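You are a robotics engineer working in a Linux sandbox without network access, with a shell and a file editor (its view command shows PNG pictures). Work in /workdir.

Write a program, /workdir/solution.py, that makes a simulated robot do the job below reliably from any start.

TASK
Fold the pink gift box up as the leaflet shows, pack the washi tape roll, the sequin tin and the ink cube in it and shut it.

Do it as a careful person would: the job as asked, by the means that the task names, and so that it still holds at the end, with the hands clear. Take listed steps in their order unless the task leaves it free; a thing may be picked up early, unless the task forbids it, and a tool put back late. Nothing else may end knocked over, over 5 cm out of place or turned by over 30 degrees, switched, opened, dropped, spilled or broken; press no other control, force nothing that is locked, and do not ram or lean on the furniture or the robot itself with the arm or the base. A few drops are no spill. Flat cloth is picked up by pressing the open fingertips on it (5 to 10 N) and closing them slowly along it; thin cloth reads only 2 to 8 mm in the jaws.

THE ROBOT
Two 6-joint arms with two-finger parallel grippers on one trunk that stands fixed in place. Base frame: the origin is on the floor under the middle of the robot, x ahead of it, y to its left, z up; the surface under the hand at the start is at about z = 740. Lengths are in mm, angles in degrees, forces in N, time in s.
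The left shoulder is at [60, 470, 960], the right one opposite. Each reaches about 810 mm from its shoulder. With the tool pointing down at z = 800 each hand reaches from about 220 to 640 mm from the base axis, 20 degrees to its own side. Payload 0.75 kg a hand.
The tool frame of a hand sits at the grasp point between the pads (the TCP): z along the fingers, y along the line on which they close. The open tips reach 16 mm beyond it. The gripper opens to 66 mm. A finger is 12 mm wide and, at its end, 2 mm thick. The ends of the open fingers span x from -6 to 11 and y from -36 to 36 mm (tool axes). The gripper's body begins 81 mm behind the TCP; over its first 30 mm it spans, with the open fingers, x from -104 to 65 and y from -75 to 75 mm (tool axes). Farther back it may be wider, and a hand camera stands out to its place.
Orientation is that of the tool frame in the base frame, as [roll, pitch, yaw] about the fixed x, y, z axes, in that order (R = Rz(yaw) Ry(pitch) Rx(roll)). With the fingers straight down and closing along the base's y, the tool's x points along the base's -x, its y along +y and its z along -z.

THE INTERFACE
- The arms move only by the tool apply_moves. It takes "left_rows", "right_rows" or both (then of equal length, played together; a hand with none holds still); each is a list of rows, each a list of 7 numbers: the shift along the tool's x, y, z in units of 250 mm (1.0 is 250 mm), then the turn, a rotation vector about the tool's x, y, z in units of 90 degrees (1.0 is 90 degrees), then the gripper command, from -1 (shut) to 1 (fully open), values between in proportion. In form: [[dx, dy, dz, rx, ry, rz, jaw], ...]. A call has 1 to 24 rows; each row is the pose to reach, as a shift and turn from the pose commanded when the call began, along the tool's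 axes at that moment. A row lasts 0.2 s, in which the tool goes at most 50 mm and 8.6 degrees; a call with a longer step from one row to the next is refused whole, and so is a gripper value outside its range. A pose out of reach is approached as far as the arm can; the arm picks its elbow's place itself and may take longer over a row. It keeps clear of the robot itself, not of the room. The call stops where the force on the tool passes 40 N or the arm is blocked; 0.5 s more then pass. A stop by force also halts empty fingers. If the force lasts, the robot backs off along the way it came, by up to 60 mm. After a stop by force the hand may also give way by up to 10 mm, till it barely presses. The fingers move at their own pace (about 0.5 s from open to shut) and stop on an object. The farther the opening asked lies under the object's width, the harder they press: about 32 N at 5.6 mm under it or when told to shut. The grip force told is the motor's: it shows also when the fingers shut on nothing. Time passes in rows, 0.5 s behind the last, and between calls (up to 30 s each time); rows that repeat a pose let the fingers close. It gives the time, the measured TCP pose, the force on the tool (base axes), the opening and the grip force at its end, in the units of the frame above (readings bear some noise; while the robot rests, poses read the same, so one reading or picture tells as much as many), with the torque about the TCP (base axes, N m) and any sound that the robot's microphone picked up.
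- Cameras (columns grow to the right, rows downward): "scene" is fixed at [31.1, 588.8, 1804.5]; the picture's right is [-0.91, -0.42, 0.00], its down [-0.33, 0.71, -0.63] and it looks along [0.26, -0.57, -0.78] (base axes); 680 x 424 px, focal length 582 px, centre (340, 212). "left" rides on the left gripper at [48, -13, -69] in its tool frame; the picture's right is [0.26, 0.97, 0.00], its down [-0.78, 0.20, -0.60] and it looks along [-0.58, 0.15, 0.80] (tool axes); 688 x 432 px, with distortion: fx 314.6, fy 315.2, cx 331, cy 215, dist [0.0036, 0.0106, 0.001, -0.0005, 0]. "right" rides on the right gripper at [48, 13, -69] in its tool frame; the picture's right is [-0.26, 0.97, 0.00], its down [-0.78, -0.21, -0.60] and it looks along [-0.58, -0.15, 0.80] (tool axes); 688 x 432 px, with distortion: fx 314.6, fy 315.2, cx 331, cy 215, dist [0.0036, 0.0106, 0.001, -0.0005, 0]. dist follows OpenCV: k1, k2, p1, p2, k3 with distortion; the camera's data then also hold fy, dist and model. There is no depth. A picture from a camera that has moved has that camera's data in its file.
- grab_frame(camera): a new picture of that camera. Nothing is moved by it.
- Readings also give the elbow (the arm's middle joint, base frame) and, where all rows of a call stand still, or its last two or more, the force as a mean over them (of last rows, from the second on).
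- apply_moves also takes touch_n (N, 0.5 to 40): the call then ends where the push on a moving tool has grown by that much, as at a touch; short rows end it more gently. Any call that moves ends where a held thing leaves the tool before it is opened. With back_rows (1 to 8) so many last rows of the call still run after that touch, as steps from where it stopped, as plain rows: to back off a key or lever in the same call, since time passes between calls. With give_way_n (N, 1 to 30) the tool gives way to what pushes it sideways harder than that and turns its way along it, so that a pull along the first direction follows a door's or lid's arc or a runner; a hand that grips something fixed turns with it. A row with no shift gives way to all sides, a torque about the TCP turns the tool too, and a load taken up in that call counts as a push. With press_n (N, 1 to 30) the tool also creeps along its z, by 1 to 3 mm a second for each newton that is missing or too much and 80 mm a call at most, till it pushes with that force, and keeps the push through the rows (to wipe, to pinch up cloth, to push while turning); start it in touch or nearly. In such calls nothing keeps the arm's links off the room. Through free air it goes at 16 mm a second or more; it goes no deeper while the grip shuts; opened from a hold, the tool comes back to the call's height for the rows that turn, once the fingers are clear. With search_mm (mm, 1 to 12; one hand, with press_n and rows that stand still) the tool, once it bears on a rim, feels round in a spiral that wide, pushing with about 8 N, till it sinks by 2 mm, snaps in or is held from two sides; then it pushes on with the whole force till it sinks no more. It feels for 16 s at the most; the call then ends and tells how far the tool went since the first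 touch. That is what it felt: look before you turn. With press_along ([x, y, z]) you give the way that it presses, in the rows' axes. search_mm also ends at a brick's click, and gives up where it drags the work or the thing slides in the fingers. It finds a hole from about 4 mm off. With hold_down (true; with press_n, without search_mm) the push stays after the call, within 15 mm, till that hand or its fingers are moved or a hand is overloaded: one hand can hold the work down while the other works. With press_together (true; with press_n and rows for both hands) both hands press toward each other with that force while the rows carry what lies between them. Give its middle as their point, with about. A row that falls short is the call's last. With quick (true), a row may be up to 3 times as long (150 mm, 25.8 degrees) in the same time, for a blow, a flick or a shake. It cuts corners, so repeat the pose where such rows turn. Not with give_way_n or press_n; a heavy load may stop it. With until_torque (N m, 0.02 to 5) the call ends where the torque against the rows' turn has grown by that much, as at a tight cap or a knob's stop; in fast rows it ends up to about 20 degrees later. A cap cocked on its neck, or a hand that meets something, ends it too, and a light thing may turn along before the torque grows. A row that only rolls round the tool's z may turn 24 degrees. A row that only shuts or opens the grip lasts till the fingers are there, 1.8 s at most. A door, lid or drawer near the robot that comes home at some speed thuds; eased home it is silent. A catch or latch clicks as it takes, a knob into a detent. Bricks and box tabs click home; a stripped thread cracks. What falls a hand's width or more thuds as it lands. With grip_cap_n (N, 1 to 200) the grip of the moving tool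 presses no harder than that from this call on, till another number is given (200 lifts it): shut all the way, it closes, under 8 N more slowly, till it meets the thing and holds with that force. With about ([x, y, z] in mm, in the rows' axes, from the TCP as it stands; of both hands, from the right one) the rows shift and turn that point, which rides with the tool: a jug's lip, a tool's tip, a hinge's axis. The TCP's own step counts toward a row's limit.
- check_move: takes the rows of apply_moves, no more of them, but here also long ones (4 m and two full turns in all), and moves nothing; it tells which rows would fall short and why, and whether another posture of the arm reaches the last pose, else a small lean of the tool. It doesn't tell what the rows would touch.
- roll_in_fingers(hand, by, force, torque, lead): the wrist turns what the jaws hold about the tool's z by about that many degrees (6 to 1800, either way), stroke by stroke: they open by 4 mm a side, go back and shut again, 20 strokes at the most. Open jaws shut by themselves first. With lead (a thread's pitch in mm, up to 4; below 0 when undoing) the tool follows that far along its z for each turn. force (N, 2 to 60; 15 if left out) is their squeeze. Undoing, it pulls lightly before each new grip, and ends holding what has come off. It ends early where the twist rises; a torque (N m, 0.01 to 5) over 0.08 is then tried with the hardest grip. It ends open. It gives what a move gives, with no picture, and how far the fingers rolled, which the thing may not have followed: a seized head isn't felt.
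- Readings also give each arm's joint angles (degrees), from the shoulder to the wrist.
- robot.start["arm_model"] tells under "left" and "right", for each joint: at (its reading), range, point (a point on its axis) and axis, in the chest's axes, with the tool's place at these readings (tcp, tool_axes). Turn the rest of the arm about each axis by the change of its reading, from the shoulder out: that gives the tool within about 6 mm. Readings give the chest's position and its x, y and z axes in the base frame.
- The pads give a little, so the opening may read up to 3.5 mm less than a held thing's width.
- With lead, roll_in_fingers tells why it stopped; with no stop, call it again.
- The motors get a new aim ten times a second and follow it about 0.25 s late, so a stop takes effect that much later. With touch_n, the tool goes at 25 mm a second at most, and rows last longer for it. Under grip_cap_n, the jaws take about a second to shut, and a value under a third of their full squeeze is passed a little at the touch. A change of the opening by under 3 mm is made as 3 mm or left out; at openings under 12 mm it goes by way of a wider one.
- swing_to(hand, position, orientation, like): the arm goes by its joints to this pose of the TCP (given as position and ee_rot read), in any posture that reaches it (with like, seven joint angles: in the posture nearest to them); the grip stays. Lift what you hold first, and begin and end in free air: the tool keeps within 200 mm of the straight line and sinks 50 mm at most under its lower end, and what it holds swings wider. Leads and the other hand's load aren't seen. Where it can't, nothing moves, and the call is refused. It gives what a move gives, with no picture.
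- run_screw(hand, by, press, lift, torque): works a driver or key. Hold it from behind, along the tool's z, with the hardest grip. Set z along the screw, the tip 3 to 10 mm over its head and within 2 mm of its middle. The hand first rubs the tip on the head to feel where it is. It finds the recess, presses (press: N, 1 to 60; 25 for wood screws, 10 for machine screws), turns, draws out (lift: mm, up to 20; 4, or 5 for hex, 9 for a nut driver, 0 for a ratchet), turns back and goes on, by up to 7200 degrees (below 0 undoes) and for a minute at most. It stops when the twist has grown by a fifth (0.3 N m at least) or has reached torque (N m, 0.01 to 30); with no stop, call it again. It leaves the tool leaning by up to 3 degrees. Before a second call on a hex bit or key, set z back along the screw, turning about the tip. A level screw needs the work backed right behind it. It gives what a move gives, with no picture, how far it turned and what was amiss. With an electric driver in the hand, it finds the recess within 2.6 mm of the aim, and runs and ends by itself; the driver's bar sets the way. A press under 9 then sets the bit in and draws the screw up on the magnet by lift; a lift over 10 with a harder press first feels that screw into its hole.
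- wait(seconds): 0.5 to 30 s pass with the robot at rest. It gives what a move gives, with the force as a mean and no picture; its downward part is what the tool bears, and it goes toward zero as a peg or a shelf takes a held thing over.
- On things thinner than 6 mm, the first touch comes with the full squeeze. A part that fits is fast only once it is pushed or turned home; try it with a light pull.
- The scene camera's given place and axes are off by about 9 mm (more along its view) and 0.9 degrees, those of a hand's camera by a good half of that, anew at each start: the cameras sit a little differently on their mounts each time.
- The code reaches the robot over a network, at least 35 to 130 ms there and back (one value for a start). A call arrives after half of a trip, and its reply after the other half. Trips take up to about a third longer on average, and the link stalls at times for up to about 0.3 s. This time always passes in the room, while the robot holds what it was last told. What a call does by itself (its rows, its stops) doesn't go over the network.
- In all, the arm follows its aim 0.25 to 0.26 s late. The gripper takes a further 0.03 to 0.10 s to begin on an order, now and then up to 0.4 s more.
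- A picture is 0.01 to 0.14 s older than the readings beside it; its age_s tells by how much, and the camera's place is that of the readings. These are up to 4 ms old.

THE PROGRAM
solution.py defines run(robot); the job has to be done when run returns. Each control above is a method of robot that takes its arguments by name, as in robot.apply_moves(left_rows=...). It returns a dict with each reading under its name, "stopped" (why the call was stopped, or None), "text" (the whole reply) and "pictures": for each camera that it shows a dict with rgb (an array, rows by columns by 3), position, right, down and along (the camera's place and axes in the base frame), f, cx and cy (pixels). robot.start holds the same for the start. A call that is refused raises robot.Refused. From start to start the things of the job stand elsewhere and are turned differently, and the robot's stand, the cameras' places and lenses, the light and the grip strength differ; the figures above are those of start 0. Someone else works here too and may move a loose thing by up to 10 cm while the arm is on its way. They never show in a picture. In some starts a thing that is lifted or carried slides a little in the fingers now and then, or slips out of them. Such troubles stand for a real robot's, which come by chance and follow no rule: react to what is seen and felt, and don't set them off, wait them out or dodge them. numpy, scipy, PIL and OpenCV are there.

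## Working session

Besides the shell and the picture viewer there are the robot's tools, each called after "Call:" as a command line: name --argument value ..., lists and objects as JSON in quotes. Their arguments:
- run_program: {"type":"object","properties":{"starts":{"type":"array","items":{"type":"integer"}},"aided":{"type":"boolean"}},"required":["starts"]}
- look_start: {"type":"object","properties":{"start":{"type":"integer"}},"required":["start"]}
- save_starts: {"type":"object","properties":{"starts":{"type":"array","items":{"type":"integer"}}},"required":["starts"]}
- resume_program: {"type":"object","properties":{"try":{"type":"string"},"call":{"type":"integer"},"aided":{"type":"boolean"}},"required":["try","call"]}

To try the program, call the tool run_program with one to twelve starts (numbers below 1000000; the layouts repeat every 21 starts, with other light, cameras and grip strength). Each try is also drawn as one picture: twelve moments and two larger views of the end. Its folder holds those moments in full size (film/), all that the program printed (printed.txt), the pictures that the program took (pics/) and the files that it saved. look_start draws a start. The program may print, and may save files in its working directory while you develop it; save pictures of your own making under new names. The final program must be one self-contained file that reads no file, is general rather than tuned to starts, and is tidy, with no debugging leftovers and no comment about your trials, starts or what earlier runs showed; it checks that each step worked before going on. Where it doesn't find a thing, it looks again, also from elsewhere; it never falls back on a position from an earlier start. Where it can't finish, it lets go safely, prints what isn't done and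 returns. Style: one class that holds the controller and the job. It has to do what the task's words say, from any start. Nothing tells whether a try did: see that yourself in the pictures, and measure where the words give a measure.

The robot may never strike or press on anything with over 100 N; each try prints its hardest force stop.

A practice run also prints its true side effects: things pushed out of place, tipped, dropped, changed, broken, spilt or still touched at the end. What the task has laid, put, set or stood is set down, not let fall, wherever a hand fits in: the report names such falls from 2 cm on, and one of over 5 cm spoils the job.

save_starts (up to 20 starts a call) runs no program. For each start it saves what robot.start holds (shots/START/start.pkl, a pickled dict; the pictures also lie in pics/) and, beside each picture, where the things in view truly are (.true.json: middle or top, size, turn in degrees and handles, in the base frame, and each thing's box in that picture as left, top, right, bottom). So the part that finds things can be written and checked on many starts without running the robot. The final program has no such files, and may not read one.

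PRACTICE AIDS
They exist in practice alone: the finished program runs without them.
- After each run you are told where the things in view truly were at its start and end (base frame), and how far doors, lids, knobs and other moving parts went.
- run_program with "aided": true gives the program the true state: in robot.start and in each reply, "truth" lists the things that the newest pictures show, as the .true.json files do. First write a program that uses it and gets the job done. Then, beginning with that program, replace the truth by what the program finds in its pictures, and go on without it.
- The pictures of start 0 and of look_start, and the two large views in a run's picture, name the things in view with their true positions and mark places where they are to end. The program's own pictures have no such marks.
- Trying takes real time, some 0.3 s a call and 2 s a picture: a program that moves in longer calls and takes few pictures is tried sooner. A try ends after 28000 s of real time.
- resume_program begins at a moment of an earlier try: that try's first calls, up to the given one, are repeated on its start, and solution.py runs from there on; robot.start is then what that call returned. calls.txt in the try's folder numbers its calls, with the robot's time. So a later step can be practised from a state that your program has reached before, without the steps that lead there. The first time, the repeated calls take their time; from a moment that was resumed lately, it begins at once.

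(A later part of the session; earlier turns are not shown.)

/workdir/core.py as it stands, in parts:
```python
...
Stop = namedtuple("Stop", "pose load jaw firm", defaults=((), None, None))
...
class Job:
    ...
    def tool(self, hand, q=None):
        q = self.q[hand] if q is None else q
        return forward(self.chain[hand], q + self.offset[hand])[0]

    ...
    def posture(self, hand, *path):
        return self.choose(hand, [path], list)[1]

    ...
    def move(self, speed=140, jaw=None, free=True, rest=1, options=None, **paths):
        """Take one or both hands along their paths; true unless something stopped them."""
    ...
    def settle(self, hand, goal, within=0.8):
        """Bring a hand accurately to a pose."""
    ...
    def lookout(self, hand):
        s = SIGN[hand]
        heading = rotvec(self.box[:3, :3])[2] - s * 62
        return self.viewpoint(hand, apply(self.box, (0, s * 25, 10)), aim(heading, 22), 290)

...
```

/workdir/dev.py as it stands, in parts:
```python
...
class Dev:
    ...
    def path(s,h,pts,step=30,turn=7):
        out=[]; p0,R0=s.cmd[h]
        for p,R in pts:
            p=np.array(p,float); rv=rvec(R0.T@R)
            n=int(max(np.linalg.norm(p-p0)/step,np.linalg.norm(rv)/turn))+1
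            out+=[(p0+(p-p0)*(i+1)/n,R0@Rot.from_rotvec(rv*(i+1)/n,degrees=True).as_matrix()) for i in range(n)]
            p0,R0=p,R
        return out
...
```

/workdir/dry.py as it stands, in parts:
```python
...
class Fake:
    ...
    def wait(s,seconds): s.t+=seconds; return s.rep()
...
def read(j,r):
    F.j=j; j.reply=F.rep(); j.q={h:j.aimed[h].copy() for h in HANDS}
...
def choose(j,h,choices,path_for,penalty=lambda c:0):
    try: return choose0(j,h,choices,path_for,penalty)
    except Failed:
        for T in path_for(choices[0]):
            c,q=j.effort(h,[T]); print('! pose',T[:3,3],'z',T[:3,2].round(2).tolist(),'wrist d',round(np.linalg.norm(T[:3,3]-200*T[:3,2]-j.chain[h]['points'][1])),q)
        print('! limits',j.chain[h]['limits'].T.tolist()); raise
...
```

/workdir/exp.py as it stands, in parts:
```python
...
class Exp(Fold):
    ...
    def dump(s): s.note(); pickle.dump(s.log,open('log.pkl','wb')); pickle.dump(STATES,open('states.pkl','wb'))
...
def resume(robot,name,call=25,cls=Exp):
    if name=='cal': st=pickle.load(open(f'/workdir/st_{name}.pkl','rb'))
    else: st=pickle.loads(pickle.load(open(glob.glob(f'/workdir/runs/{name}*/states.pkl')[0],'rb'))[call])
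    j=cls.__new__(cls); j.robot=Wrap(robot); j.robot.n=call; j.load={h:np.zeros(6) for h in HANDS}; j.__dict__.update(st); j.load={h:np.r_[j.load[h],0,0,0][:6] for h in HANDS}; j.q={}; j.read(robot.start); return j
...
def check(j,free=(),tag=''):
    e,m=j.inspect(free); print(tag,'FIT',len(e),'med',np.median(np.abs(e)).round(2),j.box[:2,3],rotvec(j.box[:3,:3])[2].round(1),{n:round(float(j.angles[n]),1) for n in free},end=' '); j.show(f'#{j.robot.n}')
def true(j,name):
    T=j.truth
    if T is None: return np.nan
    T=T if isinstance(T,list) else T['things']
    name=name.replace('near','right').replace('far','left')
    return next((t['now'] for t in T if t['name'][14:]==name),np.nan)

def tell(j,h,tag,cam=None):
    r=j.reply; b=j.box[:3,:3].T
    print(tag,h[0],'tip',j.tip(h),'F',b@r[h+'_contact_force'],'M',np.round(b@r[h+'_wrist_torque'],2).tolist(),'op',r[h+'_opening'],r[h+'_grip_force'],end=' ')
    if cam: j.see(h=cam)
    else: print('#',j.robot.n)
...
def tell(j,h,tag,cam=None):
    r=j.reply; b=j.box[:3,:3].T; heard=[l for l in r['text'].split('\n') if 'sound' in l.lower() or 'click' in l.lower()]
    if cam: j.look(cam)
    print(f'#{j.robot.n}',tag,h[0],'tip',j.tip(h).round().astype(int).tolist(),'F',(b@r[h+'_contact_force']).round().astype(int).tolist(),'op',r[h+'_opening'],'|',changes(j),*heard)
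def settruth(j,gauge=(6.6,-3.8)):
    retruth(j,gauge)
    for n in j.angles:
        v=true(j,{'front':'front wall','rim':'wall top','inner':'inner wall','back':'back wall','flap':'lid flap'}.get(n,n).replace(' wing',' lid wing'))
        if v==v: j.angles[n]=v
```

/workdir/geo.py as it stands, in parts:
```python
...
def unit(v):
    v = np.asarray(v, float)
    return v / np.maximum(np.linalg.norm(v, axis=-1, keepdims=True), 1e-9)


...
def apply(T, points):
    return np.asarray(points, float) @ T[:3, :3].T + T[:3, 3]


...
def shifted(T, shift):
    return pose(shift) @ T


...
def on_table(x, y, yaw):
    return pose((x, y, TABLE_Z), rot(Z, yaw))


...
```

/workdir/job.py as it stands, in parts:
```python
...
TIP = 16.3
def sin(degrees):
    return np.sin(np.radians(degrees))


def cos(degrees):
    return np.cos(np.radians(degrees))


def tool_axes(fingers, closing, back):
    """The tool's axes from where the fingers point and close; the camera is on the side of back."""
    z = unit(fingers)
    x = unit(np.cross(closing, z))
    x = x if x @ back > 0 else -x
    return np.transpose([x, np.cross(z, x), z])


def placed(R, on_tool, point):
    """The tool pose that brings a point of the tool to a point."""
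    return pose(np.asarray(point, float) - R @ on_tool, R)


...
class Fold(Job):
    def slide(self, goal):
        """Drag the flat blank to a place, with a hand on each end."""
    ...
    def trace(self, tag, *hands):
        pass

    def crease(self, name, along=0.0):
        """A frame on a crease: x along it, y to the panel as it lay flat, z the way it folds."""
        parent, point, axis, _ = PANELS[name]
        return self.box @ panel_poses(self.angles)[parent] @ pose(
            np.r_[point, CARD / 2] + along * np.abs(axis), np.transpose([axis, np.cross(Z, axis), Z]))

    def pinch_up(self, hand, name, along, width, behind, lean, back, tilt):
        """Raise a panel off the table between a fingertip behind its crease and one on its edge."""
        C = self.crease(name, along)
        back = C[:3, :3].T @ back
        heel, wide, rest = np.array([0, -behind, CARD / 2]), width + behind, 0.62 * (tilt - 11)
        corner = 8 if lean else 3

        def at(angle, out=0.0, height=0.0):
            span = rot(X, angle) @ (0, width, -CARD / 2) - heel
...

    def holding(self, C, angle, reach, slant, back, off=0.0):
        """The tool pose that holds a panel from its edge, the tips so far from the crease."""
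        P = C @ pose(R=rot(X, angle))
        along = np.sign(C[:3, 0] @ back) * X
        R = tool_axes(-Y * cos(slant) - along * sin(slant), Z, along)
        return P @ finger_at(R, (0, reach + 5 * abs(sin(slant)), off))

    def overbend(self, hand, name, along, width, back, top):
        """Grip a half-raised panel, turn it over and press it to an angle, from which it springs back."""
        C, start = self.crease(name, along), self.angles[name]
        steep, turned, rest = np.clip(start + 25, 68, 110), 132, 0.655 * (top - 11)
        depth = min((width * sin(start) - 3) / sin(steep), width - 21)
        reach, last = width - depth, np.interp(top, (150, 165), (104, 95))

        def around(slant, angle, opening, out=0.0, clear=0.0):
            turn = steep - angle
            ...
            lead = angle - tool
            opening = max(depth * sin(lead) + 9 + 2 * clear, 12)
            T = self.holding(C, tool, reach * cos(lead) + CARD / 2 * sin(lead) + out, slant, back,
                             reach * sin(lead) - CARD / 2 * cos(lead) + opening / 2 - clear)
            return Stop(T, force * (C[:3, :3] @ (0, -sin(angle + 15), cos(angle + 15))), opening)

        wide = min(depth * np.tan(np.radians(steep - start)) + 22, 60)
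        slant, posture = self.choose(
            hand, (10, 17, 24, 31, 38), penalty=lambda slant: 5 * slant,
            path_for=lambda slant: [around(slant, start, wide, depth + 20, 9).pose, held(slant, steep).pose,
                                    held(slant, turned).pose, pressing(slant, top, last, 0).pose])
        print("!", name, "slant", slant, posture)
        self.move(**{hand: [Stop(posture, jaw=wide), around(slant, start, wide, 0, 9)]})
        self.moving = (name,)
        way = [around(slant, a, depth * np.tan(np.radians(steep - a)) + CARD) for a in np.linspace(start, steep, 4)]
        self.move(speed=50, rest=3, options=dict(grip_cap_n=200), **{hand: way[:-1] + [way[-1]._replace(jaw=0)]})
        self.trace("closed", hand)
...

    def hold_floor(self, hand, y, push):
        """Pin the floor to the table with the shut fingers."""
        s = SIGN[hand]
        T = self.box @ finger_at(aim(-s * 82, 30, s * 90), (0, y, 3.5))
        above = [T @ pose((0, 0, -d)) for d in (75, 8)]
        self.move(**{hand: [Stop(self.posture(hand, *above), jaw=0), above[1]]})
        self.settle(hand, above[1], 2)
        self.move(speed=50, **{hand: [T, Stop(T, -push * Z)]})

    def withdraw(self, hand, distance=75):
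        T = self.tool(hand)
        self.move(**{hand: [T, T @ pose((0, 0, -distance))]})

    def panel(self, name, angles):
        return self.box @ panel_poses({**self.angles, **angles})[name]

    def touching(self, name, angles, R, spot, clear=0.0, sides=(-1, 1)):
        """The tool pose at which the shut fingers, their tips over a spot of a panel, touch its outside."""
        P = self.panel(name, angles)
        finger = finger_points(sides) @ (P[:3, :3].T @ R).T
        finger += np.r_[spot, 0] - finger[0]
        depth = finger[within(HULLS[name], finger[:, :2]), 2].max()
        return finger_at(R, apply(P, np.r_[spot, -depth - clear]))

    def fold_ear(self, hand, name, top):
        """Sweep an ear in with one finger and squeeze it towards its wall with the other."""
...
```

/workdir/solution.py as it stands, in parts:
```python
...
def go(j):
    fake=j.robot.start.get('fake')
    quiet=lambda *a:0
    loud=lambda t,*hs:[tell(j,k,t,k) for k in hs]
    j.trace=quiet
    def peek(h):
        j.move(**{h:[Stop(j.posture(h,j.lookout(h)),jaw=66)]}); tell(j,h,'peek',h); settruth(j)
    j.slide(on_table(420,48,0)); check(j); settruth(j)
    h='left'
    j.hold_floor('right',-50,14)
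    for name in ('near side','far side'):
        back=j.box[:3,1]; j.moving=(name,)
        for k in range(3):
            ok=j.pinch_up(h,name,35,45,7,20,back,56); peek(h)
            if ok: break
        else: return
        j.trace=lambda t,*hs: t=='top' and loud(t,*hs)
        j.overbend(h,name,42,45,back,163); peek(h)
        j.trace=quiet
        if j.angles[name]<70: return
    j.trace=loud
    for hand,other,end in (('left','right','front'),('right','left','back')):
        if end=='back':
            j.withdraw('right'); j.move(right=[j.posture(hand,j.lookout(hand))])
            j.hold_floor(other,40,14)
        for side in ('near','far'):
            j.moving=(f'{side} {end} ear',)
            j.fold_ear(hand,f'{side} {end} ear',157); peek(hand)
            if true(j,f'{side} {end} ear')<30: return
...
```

```bash
cd /workdir && sed -i "s/on_table(420,48,0)/on_table(413,50,2)/; s/j.hold_floor('right',-50,14)/j.hold_floor('right',-85,14)/" solution.py && sed -i "s/hand, (10, 17, 24, 31, 38), penalty=lambda slant: 5 \* slant,/hand, (17, 24, 31, 38, 45), penalty=lambda slant: 5 * slant,/" job.py && python dry.py
```

```text
! near side slant 17 [ 64.8  22.7 119.  -43.3  20.6  12. ]
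! overbend:135 l [('body/', 11)]
! far side slant 45 [  22.5   62.2   50.3 -128.1  -70.3  104.3]
! overbend:138 l [('finger/far front ear', 1)]
! near front ear 90 [ 33.6  16.8 139.2 -75.2 -39.2  29.3] [48, 45, 41, 35, 27, 19]
! fold_ear:239 l [('cam/inner', 4)]
! fold_ear:239 l [('finger/near side', 1), ('cam/inner', 5)]
! fold_ear:246 l [('finger/near side', 1), ('cam/inner', 5)]
! far front ear 90 [  16.5   42.8   85.    65.7   56.8 -114. ] [48, 45, 41, 35, 27, 19]
! fold_ear:239 l [('cam/inner', 4)]
! fold_ear:239 l [('finger/far side', 1), ('cam/inner', 5)]
! fold_ear:246 l [('finger/far side', 1), ('cam/inner', 5)]
! near back ear 90 [ 44.7  24.6 122.7 -76.5 -35.4  42.5] [48, 45, 41, 35, 27, 19]
! fold_ear:239 r [('cam/near wing', 4), ('cam/lid', 4)]
! fold_ear:239 r [('finger/near side', 1), ('cam/near wing', 5), ('cam/lid', 5)]
! fold_ear:246 r [('finger/near side', 1), ('cam/near wing', 4), ('cam/lid', 4)]
! far back ear 90 [ 27.1  53.2  63.9  62.9  55.2 -98.4] [48, 45, 41, 35, 27, 19]
! fold_ear:239 r [('cam/lid', 4), ('cam/far wing', 6)]
! fold_ear:239 r [('finger/far side', 1), ('cam/lid', 5)]
! fold_ear:246 r [('finger/far side', 1), ('cam/lid', 4)]
dry ok 228
```

Call:
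resume_program --try "026_start3" --call 35 --aided true

```text
start 3: the program ran to its end; ended at 166 s after 45 calls; force stops 0; side effects: gift box back is still touched; picture: runs/050_start3/film.png
truly, at the start (base frame, mm): pink gift box middle [416.0, 35.0, 741.0], turned 179.0 degrees; washi tape roll middle [380.0, -333.0, 750.0], turned -89.0 degrees; pink gift box inside top [416.0, 33.0, 743.0], turned 179.0 degrees; sequin tin middle [453.0, -317.0, 750.0], turned -84.0 degrees; ink cube middle [537.0, -336.0, 750.0], turned -82.0 degrees; pink gift box right side middle [312.0, 37.0, 741.0], turned to 0.0 degrees (shut 90.0, open 0.0); price board middle [409.0, -487.0, 777.0], turned -90.0 degrees; ball nut middle [329.0, -455.0, 752.0], turned -90.0 degrees; pink gift box right front ear middle [314.0, 134.0, 741.0], turned to -0.0 degrees (shut 90.0, open 0.0); pink gift box lid flap middle [411.0, -233.0, 741.0], turned to 0.0 degrees (shut 90.0, open 0.0); pink gift box front wall middle [418.0, 129.0, 741.0], turned to -0.0 degrees (shut 90.0, open 0.0); pink gift box right back ear middle [310.0, -57.0, 741.0], turned to 0.0 degrees (shut 90.0, open 0.0); header sign middle [489.0, -487.0, 779.0], turned -90.0 degrees; pink gift box wall top middle [419.0, 155.0, 741.0], turned to -0.0 degrees (shut 90.0, open 0.0); pink gift box back wall middle [414.0, -59.0, 741.0], turned to -0.0 degrees (shut 90.0, open 0.0); stand post middle [574.0, -452.0, 835.0], turned -90.0 degrees
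truly, at the end (base frame, mm): pink gift box middle [410.0, 53.0, 741.0], turned -176.0 degrees; washi tape roll middle [380.0, -333.0, 750.0], turned -89.0 degrees; pink gift box inside top [410.0, 52.0, 743.0], turned -176.0 degrees; sequin tin middle [453.0, -317.0, 750.0], turned -84.0 degrees; ink cube middle [537.0, -336.0, 750.0], turned -82.0 degrees; pink gift box back wall middle [416.0, -41.0, 741.0], turned to 0.0 degrees (shut 90.0, open 0.0); pink gift box lid middle [422.0, -130.0, 742.0], turned to 0.0 degrees (shut 90.0, open 0.0); pink gift box right back ear middle [312.0, -47.0, 745.0], turned to 0.1 degrees (shut 90.0, open 0.0); pink gift box left back ear middle [519.0, -34.0, 742.0], turned to 0.1 degrees (shut 90.0, open 0.0); pink gift box right lid wing middle [328.0, -139.0, 742.0], turned to 0.6 degrees (shut 90.0, open 0.0); pink gift box left lid wing middle [515.0, -126.0, 742.0], turned to 0.2 degrees (shut 90.0, open 0.0); pink gift box right side middle [306.0, 47.0, 745.0], turned to 9.5 degrees (shut 90.0, open 0.0); pink gift box left side middle [514.0, 60.0, 742.0], turned to 0.1 degrees (shut 90.0, open 0.0); pink gift box lid flap middle [427.0, -214.0, 742.0], turned to 0.2 degrees (shut 90.0, open 0.0); pink gift box right front ear middle [300.0, 143.0, 745.0], turned to 0.1 degrees (shut 90.0, open 0.0); pink gift box front wall middle [404.0, 147.0, 742.0], turned to 0.2 degrees (shut 90.0, open 0.0)
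truly, parts that move: pink gift box right side turns from 90 (shut) to 0 (open) degrees: 0 at the start, 0 to 24.6 on the way, 9.5 at the end; pink gift box right front ear turns from 90 (shut) to 0 (open) degrees: -0 at the start, -0 to 0.1 on the way, 0.1 at the end; pink gift box lid flap turns from 90 (shut) to 0 (open) degrees: 0 at the start, 0 to 0.3 on the way, 0.2 at the end; pink gift box front wall turns from 90 (shut) to 0 (open) degrees: -0 at the start, -0.1 to 0.2 on the way, 0.2 at the end; pink gift box right back ear turns from 90 (shut) to 0 (open) degrees: 0 at the start, 0 to 0.1 on the way, 0.1 at the end; pink gift box wall top turns from 90 (shut) to 0 (open) degrees: -0 at the start, -0 to 0.5 on the way, 0.4 at the end; pink gift box back wall turns from 90 (shut) to 0 (open) degrees: -0 at the start, -0.1 to 0.1 on the way, 0 at the end; pink gift box right lid wing turns from 90 (shut) to 0 (open) degrees: 0.6 at the start, 0.6 to 0.6 on the way, 0.6 at the end
 FIT 450 med 0.21 [418.6  47.7] 2.6 {} #42 TRUTH [([412.0, 51.0, 742.0], 3.0, 0)] {}
tilt 15 heel [-3.5  1.8] grip 4.5 tilt 29 heel [-0.1  1.7] grip 1.1 #58 peek l tip [-74, 125, 160] F [5, -5, -2] op 66.1 |  box(411, 53, 3, 0)
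tilt 15 heel [-3.   1.7] grip 3.2 #70 peek l tip [-75, 127, 158] F [3, -4, -1] op 66.1 |  box(410, 53, 4, 0)
tilt 15 heel [-3.7  1.7] grip 4.9 tilt 29 heel [-3.6  1.8] grip 3.4 tilt 41 heel [-2.9  2.7] grip 0.1 #80 peek l tip [-75, 125, 160] F [5, -5, -2] op 65.8 | nS=10
```

```bash
cd /workdir
python - <<'E'
s=open('job.py').read()
a=s.index('    def pinch_up'); b=s.index('    def holding')
s=s[:a]+'''    def pinch_up(self, hand, name, along, width, behind, lean, back, tilt, squeeze):
        """Raise a panel off the table between a fingertip behind its crease and one on its edge."""
        C, start = self.crease(name, along), self.angles[name]
        back = C[:3, :3].T @ back
        heel, wide = np.array([0, -behind, CARD / 2]), width + behind
        corner = 8 if lean else 3

        def at(angle, out=0.0, height=0.0):
            span = rot(X, angle) @ (0, width, -CARD / 2) - heel
            slant = np.interp(angle, (30, 56), (lean, min(lean, 6)))
            R = tool_axes(np.cross(unit(span), X) * cos(slant) - np.sign(back[0]) * X * sin(slant), span, back)
            finger = (corner, -np.sign(R[:, 1] @ span) * np.linalg.norm(span) / 2, TIP)
            return C @ placed(R, finger, heel + (0, out, height + width * max(-sin(angle), 0)))

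        def pressed(angle, push, inward, out=0.0):
            T, force = at(angle, out), C[:3, :3] @ (0, -inward, -push)
            bearing = heel + np.interp(angle, (-3, 0, 3), (wide, 0.35 * wide, 0)) * Y
            twist = np.cross(apply(C, bearing) - T[:3, 3], force) + np.clip(angle, 0, 20) * 6 * C[:3, 0]
            return Stop(T, np.r_[force, twist], firm=(push + 6, push + 12) if push > 10 else None)

        self.move(**{hand: [Stop(self.posture(hand, at(-3, 6, 60), at(0), at(56)), jaw=wide), at(-3, 6, 7)]})
        self.settle(hand, at(-3, 6, 4))
        self.move(speed=25, **{hand: [pressed(-3, 3, 0, 6), pressed(-3, 3, 2, 1), pressed(-3, 15, 0, 1), pressed(0, 15, 0, 1)]})
        self.move(jaw={hand: 0}, rest=2, options=dict(grip_cap_n=squeeze), **{hand: [pressed(0, 15, 0, 1)]})
        self.trace("shut", hand)
        C = shifted(C, (self.tool(hand) - at(0))[:3, 3] * (1, 1, 0))
        for angles in np.array_split(np.linspace(1.5, tilt, int(tilt / 1.8)), int(tilt / 16)):
            self.move(speed=80, **{hand: [pressed(a, 15, 0, np.interp(a, (0, 30, 55), (0, 1, -2))) for a in angles]})
            self.trace("up", hand)
            if self.reply[hand + "_opening"] < width - 10:
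                self.move(**{hand: [self.tool(hand), shifted(self.tool(hand), 70 * Z)]})
                return False
            self.angles[name] = max(start, 0.45 * (start + angles[-1] - 11))
        self.read(self.robot.wait(seconds=4))
        self.angles[name] = 0.62 * (start + tilt - 11)
        rest = self.angles[name] - start
        self.move(speed=90, **{hand: [pressed(a, 10, 0) for a in np.linspace(tilt, rest + 4, 4)]})
        self.move(speed=90, **{hand: [Stop(at(rest, 0, 2), jaw=wide + 12), at(max(rest - 8, 0), 0, 65)]})
        return True

'''+s[b:]
open('job.py','w').write(s)
s=open('solution.py').read()
a=s.index("    j.hold_floor('right',-85"); b=s.index("        j.trace=lambda t,*hs: t=='top'")
s=s[:a]+'''    for name in ('near side','far side'):
        back=j.box[:3,1]; j.moving=(name,)
        for k in range(6):
            a=j.angles[name]
            ok=j.pinch_up(h,name,35,45,7,20,back,*((20,8) if a<3.5 else (58-a,12))); print(ok,end=' '); peek(h)
            if j.angles[name]>22: break
        else: return
    j.hold_floor('right',-85,14)
    for name in ('far side','near side'):
        back=j.box[:3,1]; j.moving=(name,)
'''+s[b:]
s=s.replace("j.slide(on_table(413,50,2))","j.slide(on_table(408,52,3))")
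open('solution.py','w').write(s)
E
python dry.py | grep -v fold_ear
```

```text
! far side slant 45 [  22.4   59.5   55.8 -127.2  -68.   102.5]
! overbend:135 l [('finger/far front ear', 1)]
! near side slant 17 [ 65.8  22.4 119.3 -44.4  21.5  14.8]
! overbend:132 l [('body/', 6)]
! overbend:135 l [('body/', 7)]
! near front ear 90 [ 34.9  16.1 140.8 -71.9 -38.6  27.6] [48, 45, 41, 35, 27, 19]
! far front ear 90 [  16.4   41.2   88.3   67.2   55.5 -115.6] [48, 45, 41, 35, 27, 19]
! near back ear 90 [ 44.7  24.6 122.7 -77.4 -35.9  42.7] [48, 45, 41, 35, 27, 19]
! far back ear 90 [ 27.6  53.6  63.1  62.6  55.9 -98.3] [48, 45, 41, 35, 27, 19]
dry ok 267
```

Call:
resume_program --try "026_start3" --call 35 --aided true

```text
start 3: the program crashed; ended at 146 s after 32 calls; force stops 0; side effects: none; picture: runs/051_start3/film.png
truly, at the start (base frame, mm): pink gift box middle [416.0, 35.0, 741.0], turned 179.0 degrees; washi tape roll middle [380.0, -333.0, 750.0], turned -89.0 degrees; pink gift box inside top [416.0, 33.0, 743.0], turned 179.0 degrees; sequin tin middle [453.0, -317.0, 750.0], turned -84.0 degrees; ink cube middle [537.0, -336.0, 750.0], turned -82.0 degrees; pink gift box right side middle [312.0, 37.0, 741.0], turned to 0.0 degrees (shut 90.0, open 0.0); price board middle [409.0, -487.0, 777.0], turned -90.0 degrees; ball nut middle [329.0, -455.0, 752.0], turned -90.0 degrees; pink gift box right front ear middle [314.0, 134.0, 741.0], turned to -0.0 degrees (shut 90.0, open 0.0); pink gift box lid flap middle [411.0, -233.0, 741.0], turned to 0.0 degrees (shut 90.0, open 0.0); pink gift box front wall middle [418.0, 129.0, 741.0], turned to -0.0 degrees (shut 90.0, open 0.0); pink gift box right back ear middle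 [310.0, -57.0, 741.0], turned to 0.0 degrees (shut 90.0, open 0.0); header sign middle [489.0, -487.0, 779.0], turned -90.0 degrees; pink gift box wall top middle [419.0, 155.0, 741.0], turned to -0.0 degrees (shut 90.0, open 0.0); pink gift box back wall middle [414.0, -59.0, 741.0], turned to -0.0 degrees (shut 90.0, open 0.0); stand post middle [574.0, -452.0, 835.0], turned -90.0 degrees
truly, at the end (base frame, mm): pink gift box middle [427.0, 49.0, 741.0], turned -179.0 degrees; washi tape roll middle [380.0, -333.0, 750.0], turned -89.0 degrees; pink gift box inside top [427.0, 47.0, 743.0], turned -179.0 degrees; sequin tin middle [453.0, -317.0, 750.0], turned -84.0 degrees; ink cube middle [537.0, -336.0, 750.0], turned -82.0 degrees; pink gift box right front ear middle [322.0, 143.0, 751.0], turned to 0.1 degrees (shut 90.0, open 0.0); pink gift box right back ear middle [327.0, -47.0, 751.0], turned to 0.0 degrees (shut 90.0, open 0.0); pink gift box right lid wing middle [337.0, -140.0, 742.0], turned to 0.6 degrees (shut 90.0, open 0.0); pink gift box wall top middle [424.0, 169.0, 742.0], turned to 0.4 degrees (shut 90.0, open 0.0); pink gift box inner wall middle [423.0, 194.0, 742.0], turned to -0.0 degrees (shut 90.0, open 0.0); pink gift box front wall middle [424.0, 143.0, 742.0], turned to 0.4 degrees (shut 90.0, open 0.0); pink gift box back wall middle [429.0, -46.0, 741.0], turned to 0.0 degrees (shut 90.0, open 0.0); pink gift box right side middle [324.0, 46.0, 751.0], turned to 24.2 degrees (shut 90.0, open 0.0); pink gift box lid middle [431.0, -135.0, 741.0], turned to -0.0 degrees (shut 90.0, open 0.0); pink gift box lid flap middle [433.0, -219.0, 742.0], turned to 0.3 degrees (shut 90.0, open 0.0); pink gift box left front ear middle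 [528.0, 148.0, 742.0], turned to 0.5 degrees (shut 90.0, open 0.0)
truly, parts that move: pink gift box right side turns from 90 (shut) to 0 (open) degrees: 0 at the start, 0 to 48.1 on the way, 24.2 at the end; pink gift box right front ear turns from 90 (shut) to 0 (open) degrees: -0 at the start, -0 to 0.1 on the way, 0.1 at the end; pink gift box lid flap turns from 90 (shut) to 0 (open) degrees: 0 at the start, 0 to 0.3 on the way, 0.3 at the end; pink gift box front wall turns from 90 (shut) to 0 (open) degrees: -0 at the start, -0.1 to 0.7 on the way, 0.4 at the end; pink gift box right back ear turns from 90 (shut) to 0 (open) degrees: 0 at the start, 0 to 0 on the way, 0 at the end; pink gift box wall top turns from 90 (shut) to 0 (open) degrees: -0 at the start, -0 to 0.5 on the way, 0.4 at the end; pink gift box back wall turns from 90 (shut) to 0 (open) degrees: -0 at the start, -0.1 to 0.2 on the way, 0 at the end; pink gift box right lid wing turns from 90 (shut) to 0 (open) degrees: 0.6 at the start, 0.6 to 0.6 on the way, 0.6 at the end
 FIT 448 med 0.3 [410.5  49.3] 4.1 {} #42 TRUTH [([404.0, 53.0, 742.0], 4.0, 0)] {}
True #55 peek l tip [-74, 126, 158] F [3, -5, 0] op 64.1 | nS=4 box(416, 50, 2, 0)
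True #67 peek l tip [-73, 126, 160] F [4, -5, 0] op 64.4 | nS=24 box(427, 49, 1, 0)
Traceback (most recent call last):
  File "solution.py", line 5, in run
    try: go(j)
         ~~^^^
  File "solution.py", line 20, in go
    ok=j.pinch_up(h,name,35,45,7,20,back,*((20,8) if a<3.5 else (58-a,12))); print(ok,end=' '); peek(h)
  File "/workdir/job.py", line 77, in pinch_up
    self.move(**{hand: [Stop(self.posture(hand, at(-3, 6, 60), at(0), at(56)), jaw=wide), at(-3, 6, 7)]})
    ~~~~~~~~~^^^^^^^^^^^^^^^^^^^^^^^^^^^^^^^^^^^^^^^^^^^^^^^^^^^^^^^^^^^^^^^^^^^^^^^^^^^^^^^^^^^^^^^^^^^^
  File "/workdir/exp.py", line 21, in move
    s.note(); r=Job.move(s,*a,**k); s.note()
                ~~~~~~~~^^^^^^^^^^
  File "/workdir/core.py", line 143, in move
    plans = {hand: self.plan(hand, path, speed) for hand, path in paths.items()}
                   ~~~~~~~~~^^^^^^^^^^^^^^^^^^^
  File "/workdir/core.py", line 124, in plan
    raise Failed(f"the {hand} hand cannot reach {goal[:3, 3].round()}")
core.Failed: the left hand cannot reach [541.  80. 768.]
```

```bash
cd /workdir && python - <<'E'
s=open('job.py').read()
s=s.replace("""at(-3, 6, 60), at(0), at(56)), jaw=wide), at(-3, 6, 7)]})
        self.settle(hand, at(-3, 6, 4))
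        self.move(speed=25, **{hand: [pressed(-3, 3, 0, 6), pressed(-3, 3, 2, 1), pressed(-3, 15, 0, 1), pressed(0, 15, 0, 1)]})
        self.move(jaw={hand: 0}, rest=2, options=dict(grip_cap_n=squeeze), **{hand: [pressed(0, 15, 0, 1)]})""","""at(-1, 2, 60), at(0), at(56)), jaw=wide + 4), at(-1, 2, 7)]})
        self.settle(hand, at(-1, 2, 4))
        self.move(speed=25, **{hand: [pressed(-1, 3, 0, 2), pressed(0, 15, 0, 2)]})
        self.trace("down", hand)
        self.move(jaw={hand: 0}, rest=2, options=dict(grip_cap_n=squeeze), **{hand: [pressed(0, 15, 0, 0.5)]})""")
open('job.py','w').write(s)
s=open('solution.py').read()
s=s.replace("    h='left'\n","    h='left'; j.trace=loud\n").replace("    j.hold_floor('right',-85,14)\n","    j.trace=quiet; j.hold_floor('right',-85,14)\n")
s=s.replace("j.slide(on_table(408,52,3))","j.slide(on_table(411,52,3))")
open('solution.py','w').write(s)
E
python dry.py | grep -v fold_ear
```

```text
! far side slant 45 [  22.3   60.1   54.4 -127.4  -68.5  103.1]
! overbend:136 l [('finger/far front ear', 1)]
! near side slant 17 [ 65.4  22.5 119.  -43.9  21.4  13.9]
! overbend:133 l [('body/', 9)]
! overbend:136 l [('body/', 10)]
! near front ear 90 [ 34.5  16.3 140.3 -72.6 -38.7  28.1] [48, 45, 41, 35, 27, 19]
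! far front ear 90 [  16.3   41.6   87.4   66.9   55.7 -115.1] [48, 45, 41, 35, 27, 19]
! near back ear 90 [ 44.4  24.9 122.2 -78.1 -36.1  43.2] [48, 45, 41, 35, 27, 19]
! far back ear 90 [ 27.4  54.2  62.   62.2  56.3 -97.8] [48, 45, 41, 35, 27, 19]
dry ok 264
```

Call:
resume_program --try "026_start3" --call 35 --aided true

```text
start 3: the program ran to its end; ended at 299 s after 123 calls; force stops 1, the hardest at 40 N; side effects: gift box is still touched; picture: runs/052_start3/film.png
truly, at the start (base frame, mm): pink gift box middle [416.0, 35.0, 741.0], turned 179.0 degrees; washi tape roll middle [380.0, -333.0, 750.0], turned -89.0 degrees; pink gift box inside top [416.0, 33.0, 743.0], turned 179.0 degrees; sequin tin middle [453.0, -317.0, 750.0], turned -84.0 degrees; ink cube middle [537.0, -336.0, 750.0], turned -82.0 degrees; pink gift box right side middle [312.0, 37.0, 741.0], turned to 0.0 degrees (shut 90.0, open 0.0); price board middle [409.0, -487.0, 777.0], turned -90.0 degrees; ball nut middle [329.0, -455.0, 752.0], turned -90.0 degrees; pink gift box right front ear middle [314.0, 134.0, 741.0], turned to -0.0 degrees (shut 90.0, open 0.0); pink gift box lid flap middle [411.0, -233.0, 741.0], turned to 0.0 degrees (shut 90.0, open 0.0); pink gift box front wall middle [418.0, 129.0, 741.0], turned to -0.0 degrees (shut 90.0, open 0.0); pink gift box right back ear middle [310.0, -57.0, 741.0], turned to 0.0 degrees (shut 90.0, open 0.0); header sign middle [489.0, -487.0, 779.0], turned -90.0 degrees; pink gift box wall top middle [419.0, 155.0, 741.0], turned to -0.0 degrees (shut 90.0, open 0.0); pink gift box back wall middle [414.0, -59.0, 741.0], turned to -0.0 degrees (shut 90.0, open 0.0); stand post middle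 [574.0, -452.0, 835.0], turned -90.0 degrees
truly, at the end (base frame, mm): pink gift box middle [444.0, 28.0, 741.0], turned 169.0 degrees; washi tape roll middle [380.0, -333.0, 750.0], turned -89.0 degrees; pink gift box inside top [443.0, 26.0, 743.0], turned 169.0 degrees; sequin tin middle [453.0, -317.0, 750.0], turned -84.0 degrees; ink cube middle [537.0, -336.0, 750.0], turned -82.0 degrees; pink gift box back wall middle [426.0, -64.0, 741.0], turned to 0.0 degrees (shut 90.0, open 0.0); pink gift box right back ear middle [342.0, -48.0, 764.0], turned to -4.2 degrees (shut 90.0, open 0.0); pink gift box right side middle [362.0, 44.0, 764.0], turned to 85.3 degrees (shut 90.0, open 0.0); pink gift box left back ear middle [513.0, -80.0, 764.0], turned to -13.6 degrees (shut 90.0, open 0.0); pink gift box lid middle [409.0, -152.0, 741.0], turned to -0.0 degrees (shut 90.0, open 0.0); pink gift box left side middle [524.0, 13.0, 764.0], turned to 87.9 degrees (shut 90.0, open 0.0); pink gift box right lid wing middle [316.0, -137.0, 742.0], turned to 0.5 degrees (shut 90.0, open 0.0); pink gift box left lid wing middle [501.0, -172.0, 742.0], turned to 0.2 degrees (shut 90.0, open 0.0); pink gift box right front ear middle [388.0, 136.0, 765.0], turned to 17.4 degrees (shut 90.0, open 0.0); pink gift box front wall middle [461.0, 121.0, 742.0], turned to 0.0 degrees (shut 90.0, open 0.0); pink gift box lid flap middle [393.0, -235.0, 742.0], turned to 0.2 degrees (shut 90.0, open 0.0)
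truly, parts that move: pink gift box right side turns from 90 (shut) to 0 (open) degrees: 0 at the start, 0 to 143.8 on the way, 85.3 at the end; pink gift box right front ear turns from 90 (shut) to 0 (open) degrees: -0 at the start, -16.3 to 31.9 on the way, 17.4 at the end; pink gift box lid flap turns from 90 (shut) to 0 (open) degrees: 0 at the start, 0 to 0.3 on the way, 0.2 at the end; pink gift box front wall turns from 90 (shut) to 0 (open) degrees: -0 at the start, -0.1 to 0.4 on the way, 0 at the end; pink gift box right back ear turns from 90 (shut) to 0 (open) degrees: 0 at the start, -16.7 to 1.4 on the way, -4.2 at the end; pink gift box wall top turns from 90 (shut) to 0 (open) degrees: -0 at the start, -0 to 0.4 on the way, 0.2 at the end; pink gift box back wall turns from 90 (shut) to 0 (open) degrees: -0 at the start, -0 to 0.1 on the way, 0 at the end; pink gift box right lid wing turns from 90 (shut) to 0 (open) degrees: 0.6 at the start, 0.5 to 0.6 on the way, 0.5 at the end
 49.6 | 
#53 up l tip [-100, 33, 11] F [-4, 2, 18] op 48.7 | nS=19 box(405, 53, 4, 0)
True #58 peek l tip [-73, 126, 159] F [4, -4, -2] op 64.1 | nS=5 box(414, 51, 2, 0)
#65 down l tip [-103, 32, 4] F [-2, 4, 20] op 56.3 | 
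#67 shut l tip [-104, 32, 4] F [-6, 7, 23] op 49.8 |  box(411, 50, 2, 0)
#69 up l tip [-104, 33, 10] F [-5, 5, 21] op 47.3 | nS=21 box(409, 50, 1, 0)
#71 up l tip [-102, 33, 15] F [-8, 7, 24] op 45.1 | nS=38 box(410, 50, 1, 0)
#73 up l tip [-98, 29, 18] F [-12, 11, 26] op 42.0 | nS=50 box(414, 51, 4, 0)
True #78 peek l tip [-73, 125, 160] F [5, -5, 0] op 63.8 | nS=26 box(421, 50, 2, 0)
#82 down l tip [102, 32, 3] F [6, -5, 25] op 55.4 | 
#84 shut l tip [100, 32, 3] F [11, -8, 26] op 52.4 | 
#86 up l tip [96, 36, 10] F [13, -11, 21] op 51.5 | fS=18 box(419, 52, 3, 0)
True #91 peek l tip [-73, 126, 161] F [5, -5, -1] op 64.1 |  box(415, 50, 4, 0)
#97 down l tip [102, 35, 3] F [8, -9, 23] op 56.0 | fS=6 box(414, 50, 4, 0)
#99 shut l tip [100, 35, 3] F [8, -7, 24] op 51.5 |  box(415, 50, 4, 0)
#101 up l tip [96, 40, 9] F [12, -10, 21] op 50.7 | fS=22 box(412, 53, 5, 0)
#103 up l tip [92, 41, 16] F [9, -10, 23] op 49.0 | fS=41 box(411, 53, 5, 0)
#105 up l tip [91, 43, 19] F [-3, 5, 20] op 41.4 | fS=49 box(409, 53, 6, 0)
True #110 peek l tip [-72, 127, 160] F [5, -4, -1] op 64.1 |  box(405, 51, 5, 0)
! far side slant 45 [  22.4   58.6   57.6 -126.4  -66.   102.9]
#124 top l tip [49, 44, 16] F [1, 9, 27] op 26.0 | fFE=-18 fS=145 fBE=-19 box(403, 53, 6, 0)
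#128 peek l tip [-72, 128, 160] F [4, -5, -1] op 66.1 | fBE=-14 nBE=1 fS=88 box(403, 52, 6, 0)
! near side slant 17 [ 67.4  24.2 116.5 -44.4  24.1  18.6]
STOP 133 stopped in row 2 (left hand): the force on the tool passed its limit at 40 N (the readings are from after the stop); the commanded pose is now the measured one []
#137 top l tip [-44, 39, 15] F [-6, 2, 20] op 24.6 | nS=141 nFE=-9 nBE=-10 box(411, 50, 4, 0)
#141 peek l tip [-72, 126, 160] F [4, -5, -1] op 66.1 | nBE=-4 nS=85 nFE=-4 box(412, 52, 2, 0)
! near front ear 90 [ 35.3  17.6 140.  -71.7 -39.   26.7] [48, 45, 42, 37, 28, 20]
#148 part l tip [-79, 97, 14] F [-3, 3, 3] op 47.9 | nFE=32 nS=89 box(422, 47, -1, 0)
#150 part l tip [-73, 56, 15] F [-3, 5, 4] op 42.6 | nFE=25 nS=93 box(438, 30, -7, 0)
#152 part l tip [-78, 31, 13] F [-4, 4, 4] op 20.2 | nS=86 nFE=18 box(439, 29, -7, 0)
#154 top l tip [-76, 33, 14] F [3, -3, -5] op 20.4 |  box(440, 29, -8, 0)
#158 peek l tip [-74, 126, 157] F [0, 0, -4] op 66.1 |  box(444, 28, -11, 0)
```

```bash
cd /workdir
python - <<'E'
s=open('job.py').read()
a=s.index('    def overbend'); b=s.index('    def hold_floor')
s=s[:a]+'''    def grip_and_turn(self, hand, name, along, width, back, top):
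        """Take a half-raised panel between the fingers and turn it to an angle, from which it springs back."""
        C, start = self.crease(name, along), self.angles[name]
        steep, rest = np.clip(start + 25, 68, 90), max(0.6 * (top - 11), start)
        depth = min((width * sin(start) - 3) / sin(steep), width - 21)

        def around(slant, angle, opening, out=0.0, clear=0.0):
            turn = steep - angle
            return Stop(self.holding(C, steep, width * cos(turn) - depth + out, slant, back,
                                     opening / 2 - width * sin(turn) - CARD / 2 - clear), jaw=opening)

        def held(slant, angle, out=0.0):
            return self.holding(C, angle, width - depth + out, slant, back)

        wide = min(depth * np.tan(np.radians(steep - start)) + 22, 60)
        slant, posture = self.choose(
            hand, (17, 24, 31, 38, 45), penalty=lambda slant: 5 * slant,
            path_for=lambda slant: [around(slant, start, wide, depth + 12, 9).pose, held(slant, steep), held(slant, top)])
        print("!", name, "slant", slant, posture)
        self.move(**{hand: [Stop(posture, jaw=wide), around(slant, start, wide, 0, 9)]})
        way = [around(slant, a, depth * np.tan(np.radians(steep - a)) + CARD) for a in np.linspace(start, steep, 4)]
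        self.move(speed=50, rest=3, options=dict(grip_cap_n=200), **{hand: way[:-1] + [way[-1]._replace(jaw=0)]})
        self.trace("closed", hand)
        self.move(speed=110, rest=8, **{hand: [Stop(held(slant, a), -2 * Z) for a in np.linspace(steep, top, 6)]})
        self.trace("turned", hand)
        last = max(rest, 76)
        self.move(speed=110, **{hand: [held(slant, a) for a in np.linspace(top, last, 5)]
                                + [Stop(held(slant, last), jaw=30), held(slant, last, depth + 30)]})
        self.angles[name] = rest

    def press_over(self, hand, name, spot, R, top, force):
        """Push a standing panel over with the shut fingers, to an angle from which it springs back."""
        start = self.angles[name]

        def at(angle, clear=0.0):
            push = force * np.clip((angle - start) / (top - start), 0, 1)
            return Stop(self.touching(name, {name: angle}, R, spot, clear), push * self.panel(name, {name: angle})[:3, 2])

        first = at(start, 9).pose
        self.move(**{hand: [Stop(self.posture(hand, shifted(first, 45 * Z), first, at(top).pose), jaw=0), first]})
        self.settle(hand, first, 2)
        for part in np.array_split(np.linspace(start, top, 12), 3):
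            self.move(speed=60, **{hand: [at(a) for a in part]})
            self.trace("part", hand)
        self.settle(hand, at(top).pose, 1)
        self.trace("top", hand)
        self.read(self.robot.wait(seconds=6))
        self.angles[name] = rest = 0.655 * (top - 11)
        self.move(speed=80, **{hand: [at(a) for a in np.linspace(top, rest, 6)]
                               + [at(rest, 10).pose, shifted(at(rest, 10).pose, 45 * Z)]})

'''+s[b:]
open('job.py','w').write(s)
E
cat > solution.py <<'E'
import sys; sys.path.insert(0,'/workdir')
from exp import *
def run(robot):
    j=resume(robot,'052',110)
    try: go(j)
    finally: j.dump()
def go(j):
    fake=j.robot.start.get('fake')
    quiet=lambda *a:0
    loud=lambda t,*hs:[tell(j,k,t,k) for k in hs]
    j.trace=quiet
    def peek(h):
        j.move(**{h:[Stop(j.posture(h,j.lookout(h)),jaw=66)]}); tell(j,h,'peek',h); settruth(j)
    h='left'
    j.box=on_table(411.6,47.2,5); j.angles.update({'near side':26,'far side':25})
    for name in ('far side','near side'):
        j.moving=(name,)
        j.grip_and_turn(h,name,42,45,j.box[:3,1],120); peek(h)
    j.hold_floor('right',-30,20)
    j.trace=loud
    for name,sx in (('far side',1),('near side',-1)):
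        j.moving=(name,)
        j.press_over(h,name,(sx*118,35),j.box[:3,:3]@aim(-82,30,90),160,7); peek(h)
        if j.angles[name]<70: return
    j.withdraw('right',30); j.hold_floor('right',15,20)
    for hand,other,end in (('left','right','front'),('right','left','back')):
        if end=='back':
            j.withdraw('right'); j.move(right=[j.posture(hand,j.lookout(hand))])
            j.hold_floor(other,-15,20)
        for side in ('near','far'):
            j.moving=(f'{side} {end} ear',)
            j.fold_ear(hand,f'{side} {end} ear',157); peek(hand)
            if true(j,f'{side} {end} ear')<30: return
    j.withdraw('left')
    check(j)
E
python dry.py
```

```text
! far side slant 45 [  22.5   59.5   57.9 -126.   -65.2  101.9]
! near side slant 17 [ 66.3  25.3 116.6 -45.8  22.4  18.3]
! grip_and_turn:124 l [('body/', 3)]
! grip_and_turn:126 l [('body/', 6)]
! near front ear 90 [ 37.5  16.2 140.8 -66.7 -36.9  26.5] [48, 45, 40, 35, 27, 19]
! fold_ear:209 l [('body/', 5)]
! fold_ear:212 l [('cam/inner', 5)]
! fold_ear:212 l [('finger/near side', 0), ('cam/inner', 5)]
! fold_ear:219 l [('finger/near side', 0), ('cam/inner', 6)]
! far front ear 90 [  16.7   40.6   89.6   68.7   53.6 -115.7] [48, 45, 40, 35, 27, 19]
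! fold_ear:212 l [('cam/inner', 5)]
! fold_ear:212 l [('finger/far side', 0), ('cam/inner', 5)]
! fold_ear:219 l [('finger/far side', 0), ('cam/inner', 6)]
! near back ear 90 [ 42.3  25.  122.  -82.  -38.3  43.7] [48, 45, 40, 35, 27, 19]
! fold_ear:212 r [('cam/near wing', 5), ('cam/lid', 6)]
! fold_ear:212 r [('finger/near side', 0), ('cam/near wing', 6), ('cam/lid', 6)]
! fold_ear:219 r [('finger/near side', 0), ('cam/near wing', 5), ('cam/lid', 6)]
! far back ear 90 [ 26.9  56.5  57.4  60.6  59.4 -96.8] [48, 45, 40, 35, 27, 19]
! fold_ear:212 r [('cam/lid', 6)]
! fold_ear:212 r [('finger/far side', 0), ('cam/lid', 6)]
! fold_ear:219 r [('finger/far side', 0), ('cam/lid', 6)]
dry ok 195
```

Call:
resume_program --try "052_start3" --call 110 --aided true

```text
start 3: the program crashed; ended at 419 s after 114 calls; force stops 0; side effects: gift box is still touched; picture: runs/053_start3/film.png
truly, at the start (base frame, mm): pink gift box middle [416.0, 35.0, 741.0], turned 179.0 degrees; washi tape roll middle [380.0, -333.0, 750.0], turned -89.0 degrees; pink gift box inside top [416.0, 33.0, 743.0], turned 179.0 degrees; sequin tin middle [453.0, -317.0, 750.0], turned -84.0 degrees; ink cube middle [537.0, -336.0, 750.0], turned -82.0 degrees; pink gift box right side middle [312.0, 37.0, 741.0], turned to 0.0 degrees (shut 90.0, open 0.0); price board middle [409.0, -487.0, 777.0], turned -90.0 degrees; ball nut middle [329.0, -455.0, 752.0], turned -90.0 degrees; pink gift box right front ear middle [314.0, 134.0, 741.0], turned to -0.0 degrees (shut 90.0, open 0.0); pink gift box lid flap middle [411.0, -233.0, 741.0], turned to 0.0 degrees (shut 90.0, open 0.0); pink gift box front wall middle [418.0, 129.0, 741.0], turned to -0.0 degrees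 (shut 90.0, open 0.0); pink gift box right back ear middle [310.0, -57.0, 741.0], turned to 0.0 degrees (shut 90.0, open 0.0); header sign middle [489.0, -487.0, 779.0], turned -90.0 degrees; pink gift box wall top middle [419.0, 155.0, 741.0], turned to -0.0 degrees (shut 90.0, open 0.0); pink gift box back wall middle [414.0, -59.0, 741.0], turned to -0.0 degrees (shut 90.0, open 0.0); stand post middle [574.0, -452.0, 835.0], turned -90.0 degrees
truly, at the end (base frame, mm): pink gift box middle [418.0, 48.0, 741.0], turned -179.0 degrees; washi tape roll middle [380.0, -333.0, 750.0], turned -89.0 degrees; pink gift box inside top [418.0, 46.0, 743.0], turned -179.0 degrees; sequin tin middle [453.0, -317.0, 750.0], turned -84.0 degrees; ink cube middle [537.0, -336.0, 750.0], turned -82.0 degrees; pink gift box right side middle [337.0, 47.0, 764.0], turned to 91.1 degrees (shut 90.0, open 0.0); pink gift box right back ear middle [363.0, -18.0, 763.0], turned to 95.0 degrees (shut 90.0, open 0.0); pink gift box left side middle [500.0, 49.0, 764.0], turned to 91.0 degrees (shut 90.0, open 0.0); pink gift box right front ear middle [365.0, 114.0, 763.0], turned to 94.4 degrees (shut 90.0, open 0.0); pink gift box back wall middle [419.0, -46.0, 741.0], turned to 0.2 degrees (shut 90.0, open 0.0); pink gift box left front ear middle [470.0, 115.0, 763.0], turned to 94.0 degrees (shut 90.0, open 0.0); pink gift box front wall middle [418.0, 142.0, 742.0], turned to 0.1 degrees (shut 90.0, open 0.0); pink gift box wall top middle [417.0, 168.0, 742.0], turned to 0.1 degrees (shut 90.0, open 0.0); pink gift box left back ear middle [515.0, -40.0, 764.0], turned to -35.6 degrees (shut 90.0, open 0.0); pink gift box inner wall middle [417.0, 194.0, 742.0], turned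 to 0.1 degrees (shut 90.0, open 0.0); pink gift box lid middle [420.0, -135.0, 742.0], turned to -0.2 degrees (shut 90.0, open 0.0)
truly, parts that move: pink gift box right side turns from 90 (shut) to 0 (open) degrees: 0 at the start, 0 to 158.3 on the way, 91.1 at the end; pink gift box right front ear turns from 90 (shut) to 0 (open) degrees: -0 at the start, -66.5 to 158.8 on the way, 94.4 at the end; pink gift box lid flap turns from 90 (shut) to 0 (open) degrees: 0 at the start, 0 to 0.3 on the way, 0.2 at the end; pink gift box front wall turns from 90 (shut) to 0 (open) degrees: -0 at the start, -0.1 to 1.1 on the way, 0.1 at the end; pink gift box right back ear turns from 90 (shut) to 0 (open) degrees: 0 at the start, -70.9 to 160.6 on the way, 95 at the end; pink gift box wall top turns from 90 (shut) to 0 (open) degrees: -0 at the start, -0 to 0.4 on the way, 0.1 at the end; pink gift box back wall turns from 90 (shut) to 0 (open) degrees: -0 at the start, -0.6 to 0.4 on the way, 0.2 at the end; pink gift box right lid wing turns from 90 (shut) to 0 (open) degrees: 0.6 at the start, 0.5 to 0.6 on the way, 0.5 at the end
, -5, -2] op 66.1 | nS=94 nBE=-39 nFE=-37
! near front ear 90 [ 41.6  17.  138.2 -69.8 -36.6  29.3] [48, 44, 40, 34, 26, 18]
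#171 part l tip [-79, 95, 8] F [-4, 3, 3] op 47.9 | nFE=54 nS=92
#173 part l tip [-70, 55, 8] F [-3, 4, 4] op 42.0 | nFE=119 nS=91
#175 part l tip [-75, 33, 8] F [-1, 2, -1] op 18.2 | nFE=159 box(419, 50, 0, 0)
#180 top l tip [-74, 32, 10] F [3, -4, -4] op 18.5 | nS=92
#184 peek l tip [-73, 127, 158] F [0, 0, -3] op 66.1 | nFE=94
! far front ear 90 [  18.4   56.3   57.9   58.2   63.2 -100. ] [48, 44, 40, 34, 26, 18]
#191 part l tip [75, 92, 15] F [8, -2, -5] op 47.9 | fFE=61
#193 part l tip [66, 54, 18] F [-5, 4, 3] op 40.9 | fFE=119 fS=88
#195 part l tip [74, 33, 16] F [-6, 4, 3] op 17.6 | fFE=160 fS=90
#199 top l tip [73, 34, 12] F [0, 0, 4] op 18.5 | fFE=159 fS=94
#203 peek l tip [-72, 126, 159] F [5, -4, -3] op 66.1 | fFE=94 fS=91 box(418, 50, 1, 0)
! near back ear 90 [ 51.5  24.9 122.4 -68.2 -31.4  40.5] [48, 44, 40, 34, 26, 18]
#213 part r tip [-76, -96, 14] F [-4, -4, 3] op 47.9 | nBE=57 nS=91 box(418, 48, 1, 0)
#215 part r tip [-68, -54, 13] F [-3, -4, 2] op 42.0 | nBE=121 nS=90
#217 part r tip [-74, -32, 12] F [-3, -4, 3] op 17.9 | nBE=161 nS=92
#220 top r tip [-74, -33, 12] F [-6, -5, 3] op 18.2 | 
#224 peek r tip [-72, -126, 159] F [1, 1, -3] op 65.8 | nBE=95
! far back ear 100 [ 28.3  60.6  49.2  58.2  49.4 -83.1] [48, 44, 42, 37, 31, 24]
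Traceback (most recent call last):
  File "solution.py", line 5, in run
    try: go(j)
         ~~^^^
  File "solution.py", line 32, in go
    j.fold_ear(hand,f'{side} {end} ear',157); peek(hand)
    ~~~~~~~~~~^^^^^^^^^^^^^^^^^^^^^^^^^^^^^^
  File "/workdir/job.py", line 209, in fold_ear
    self.move(**{hand: [Stop(posture, jaw=first.jaw), first]})
    ~~~~~~~~~^^^^^^^^^^^^^^^^^^^^^^^^^^^^^^^^^^^^^^^^^^^^^^^^^
  File "/workdir/exp.py", line 21, in move
    s.note(); r=Job.move(s,*a,**k); s.note()
                ~~~~~~~~^^^^^^^^^^
  File "/workdir/core.py", line 143, in move
    plans = {hand: self.plan(hand, path, speed) for hand, path in paths.items()}
                   ~~~~~~~~~^^^^^^^^^^^^^^^^^^^
  File "/workdir/core.py", line 124, in plan
    raise Failed(f"the {hand} hand cannot reach {goal[:3, 3].round()}")
core.Failed: the right hand cannot reach [589. -41. 765.]
```

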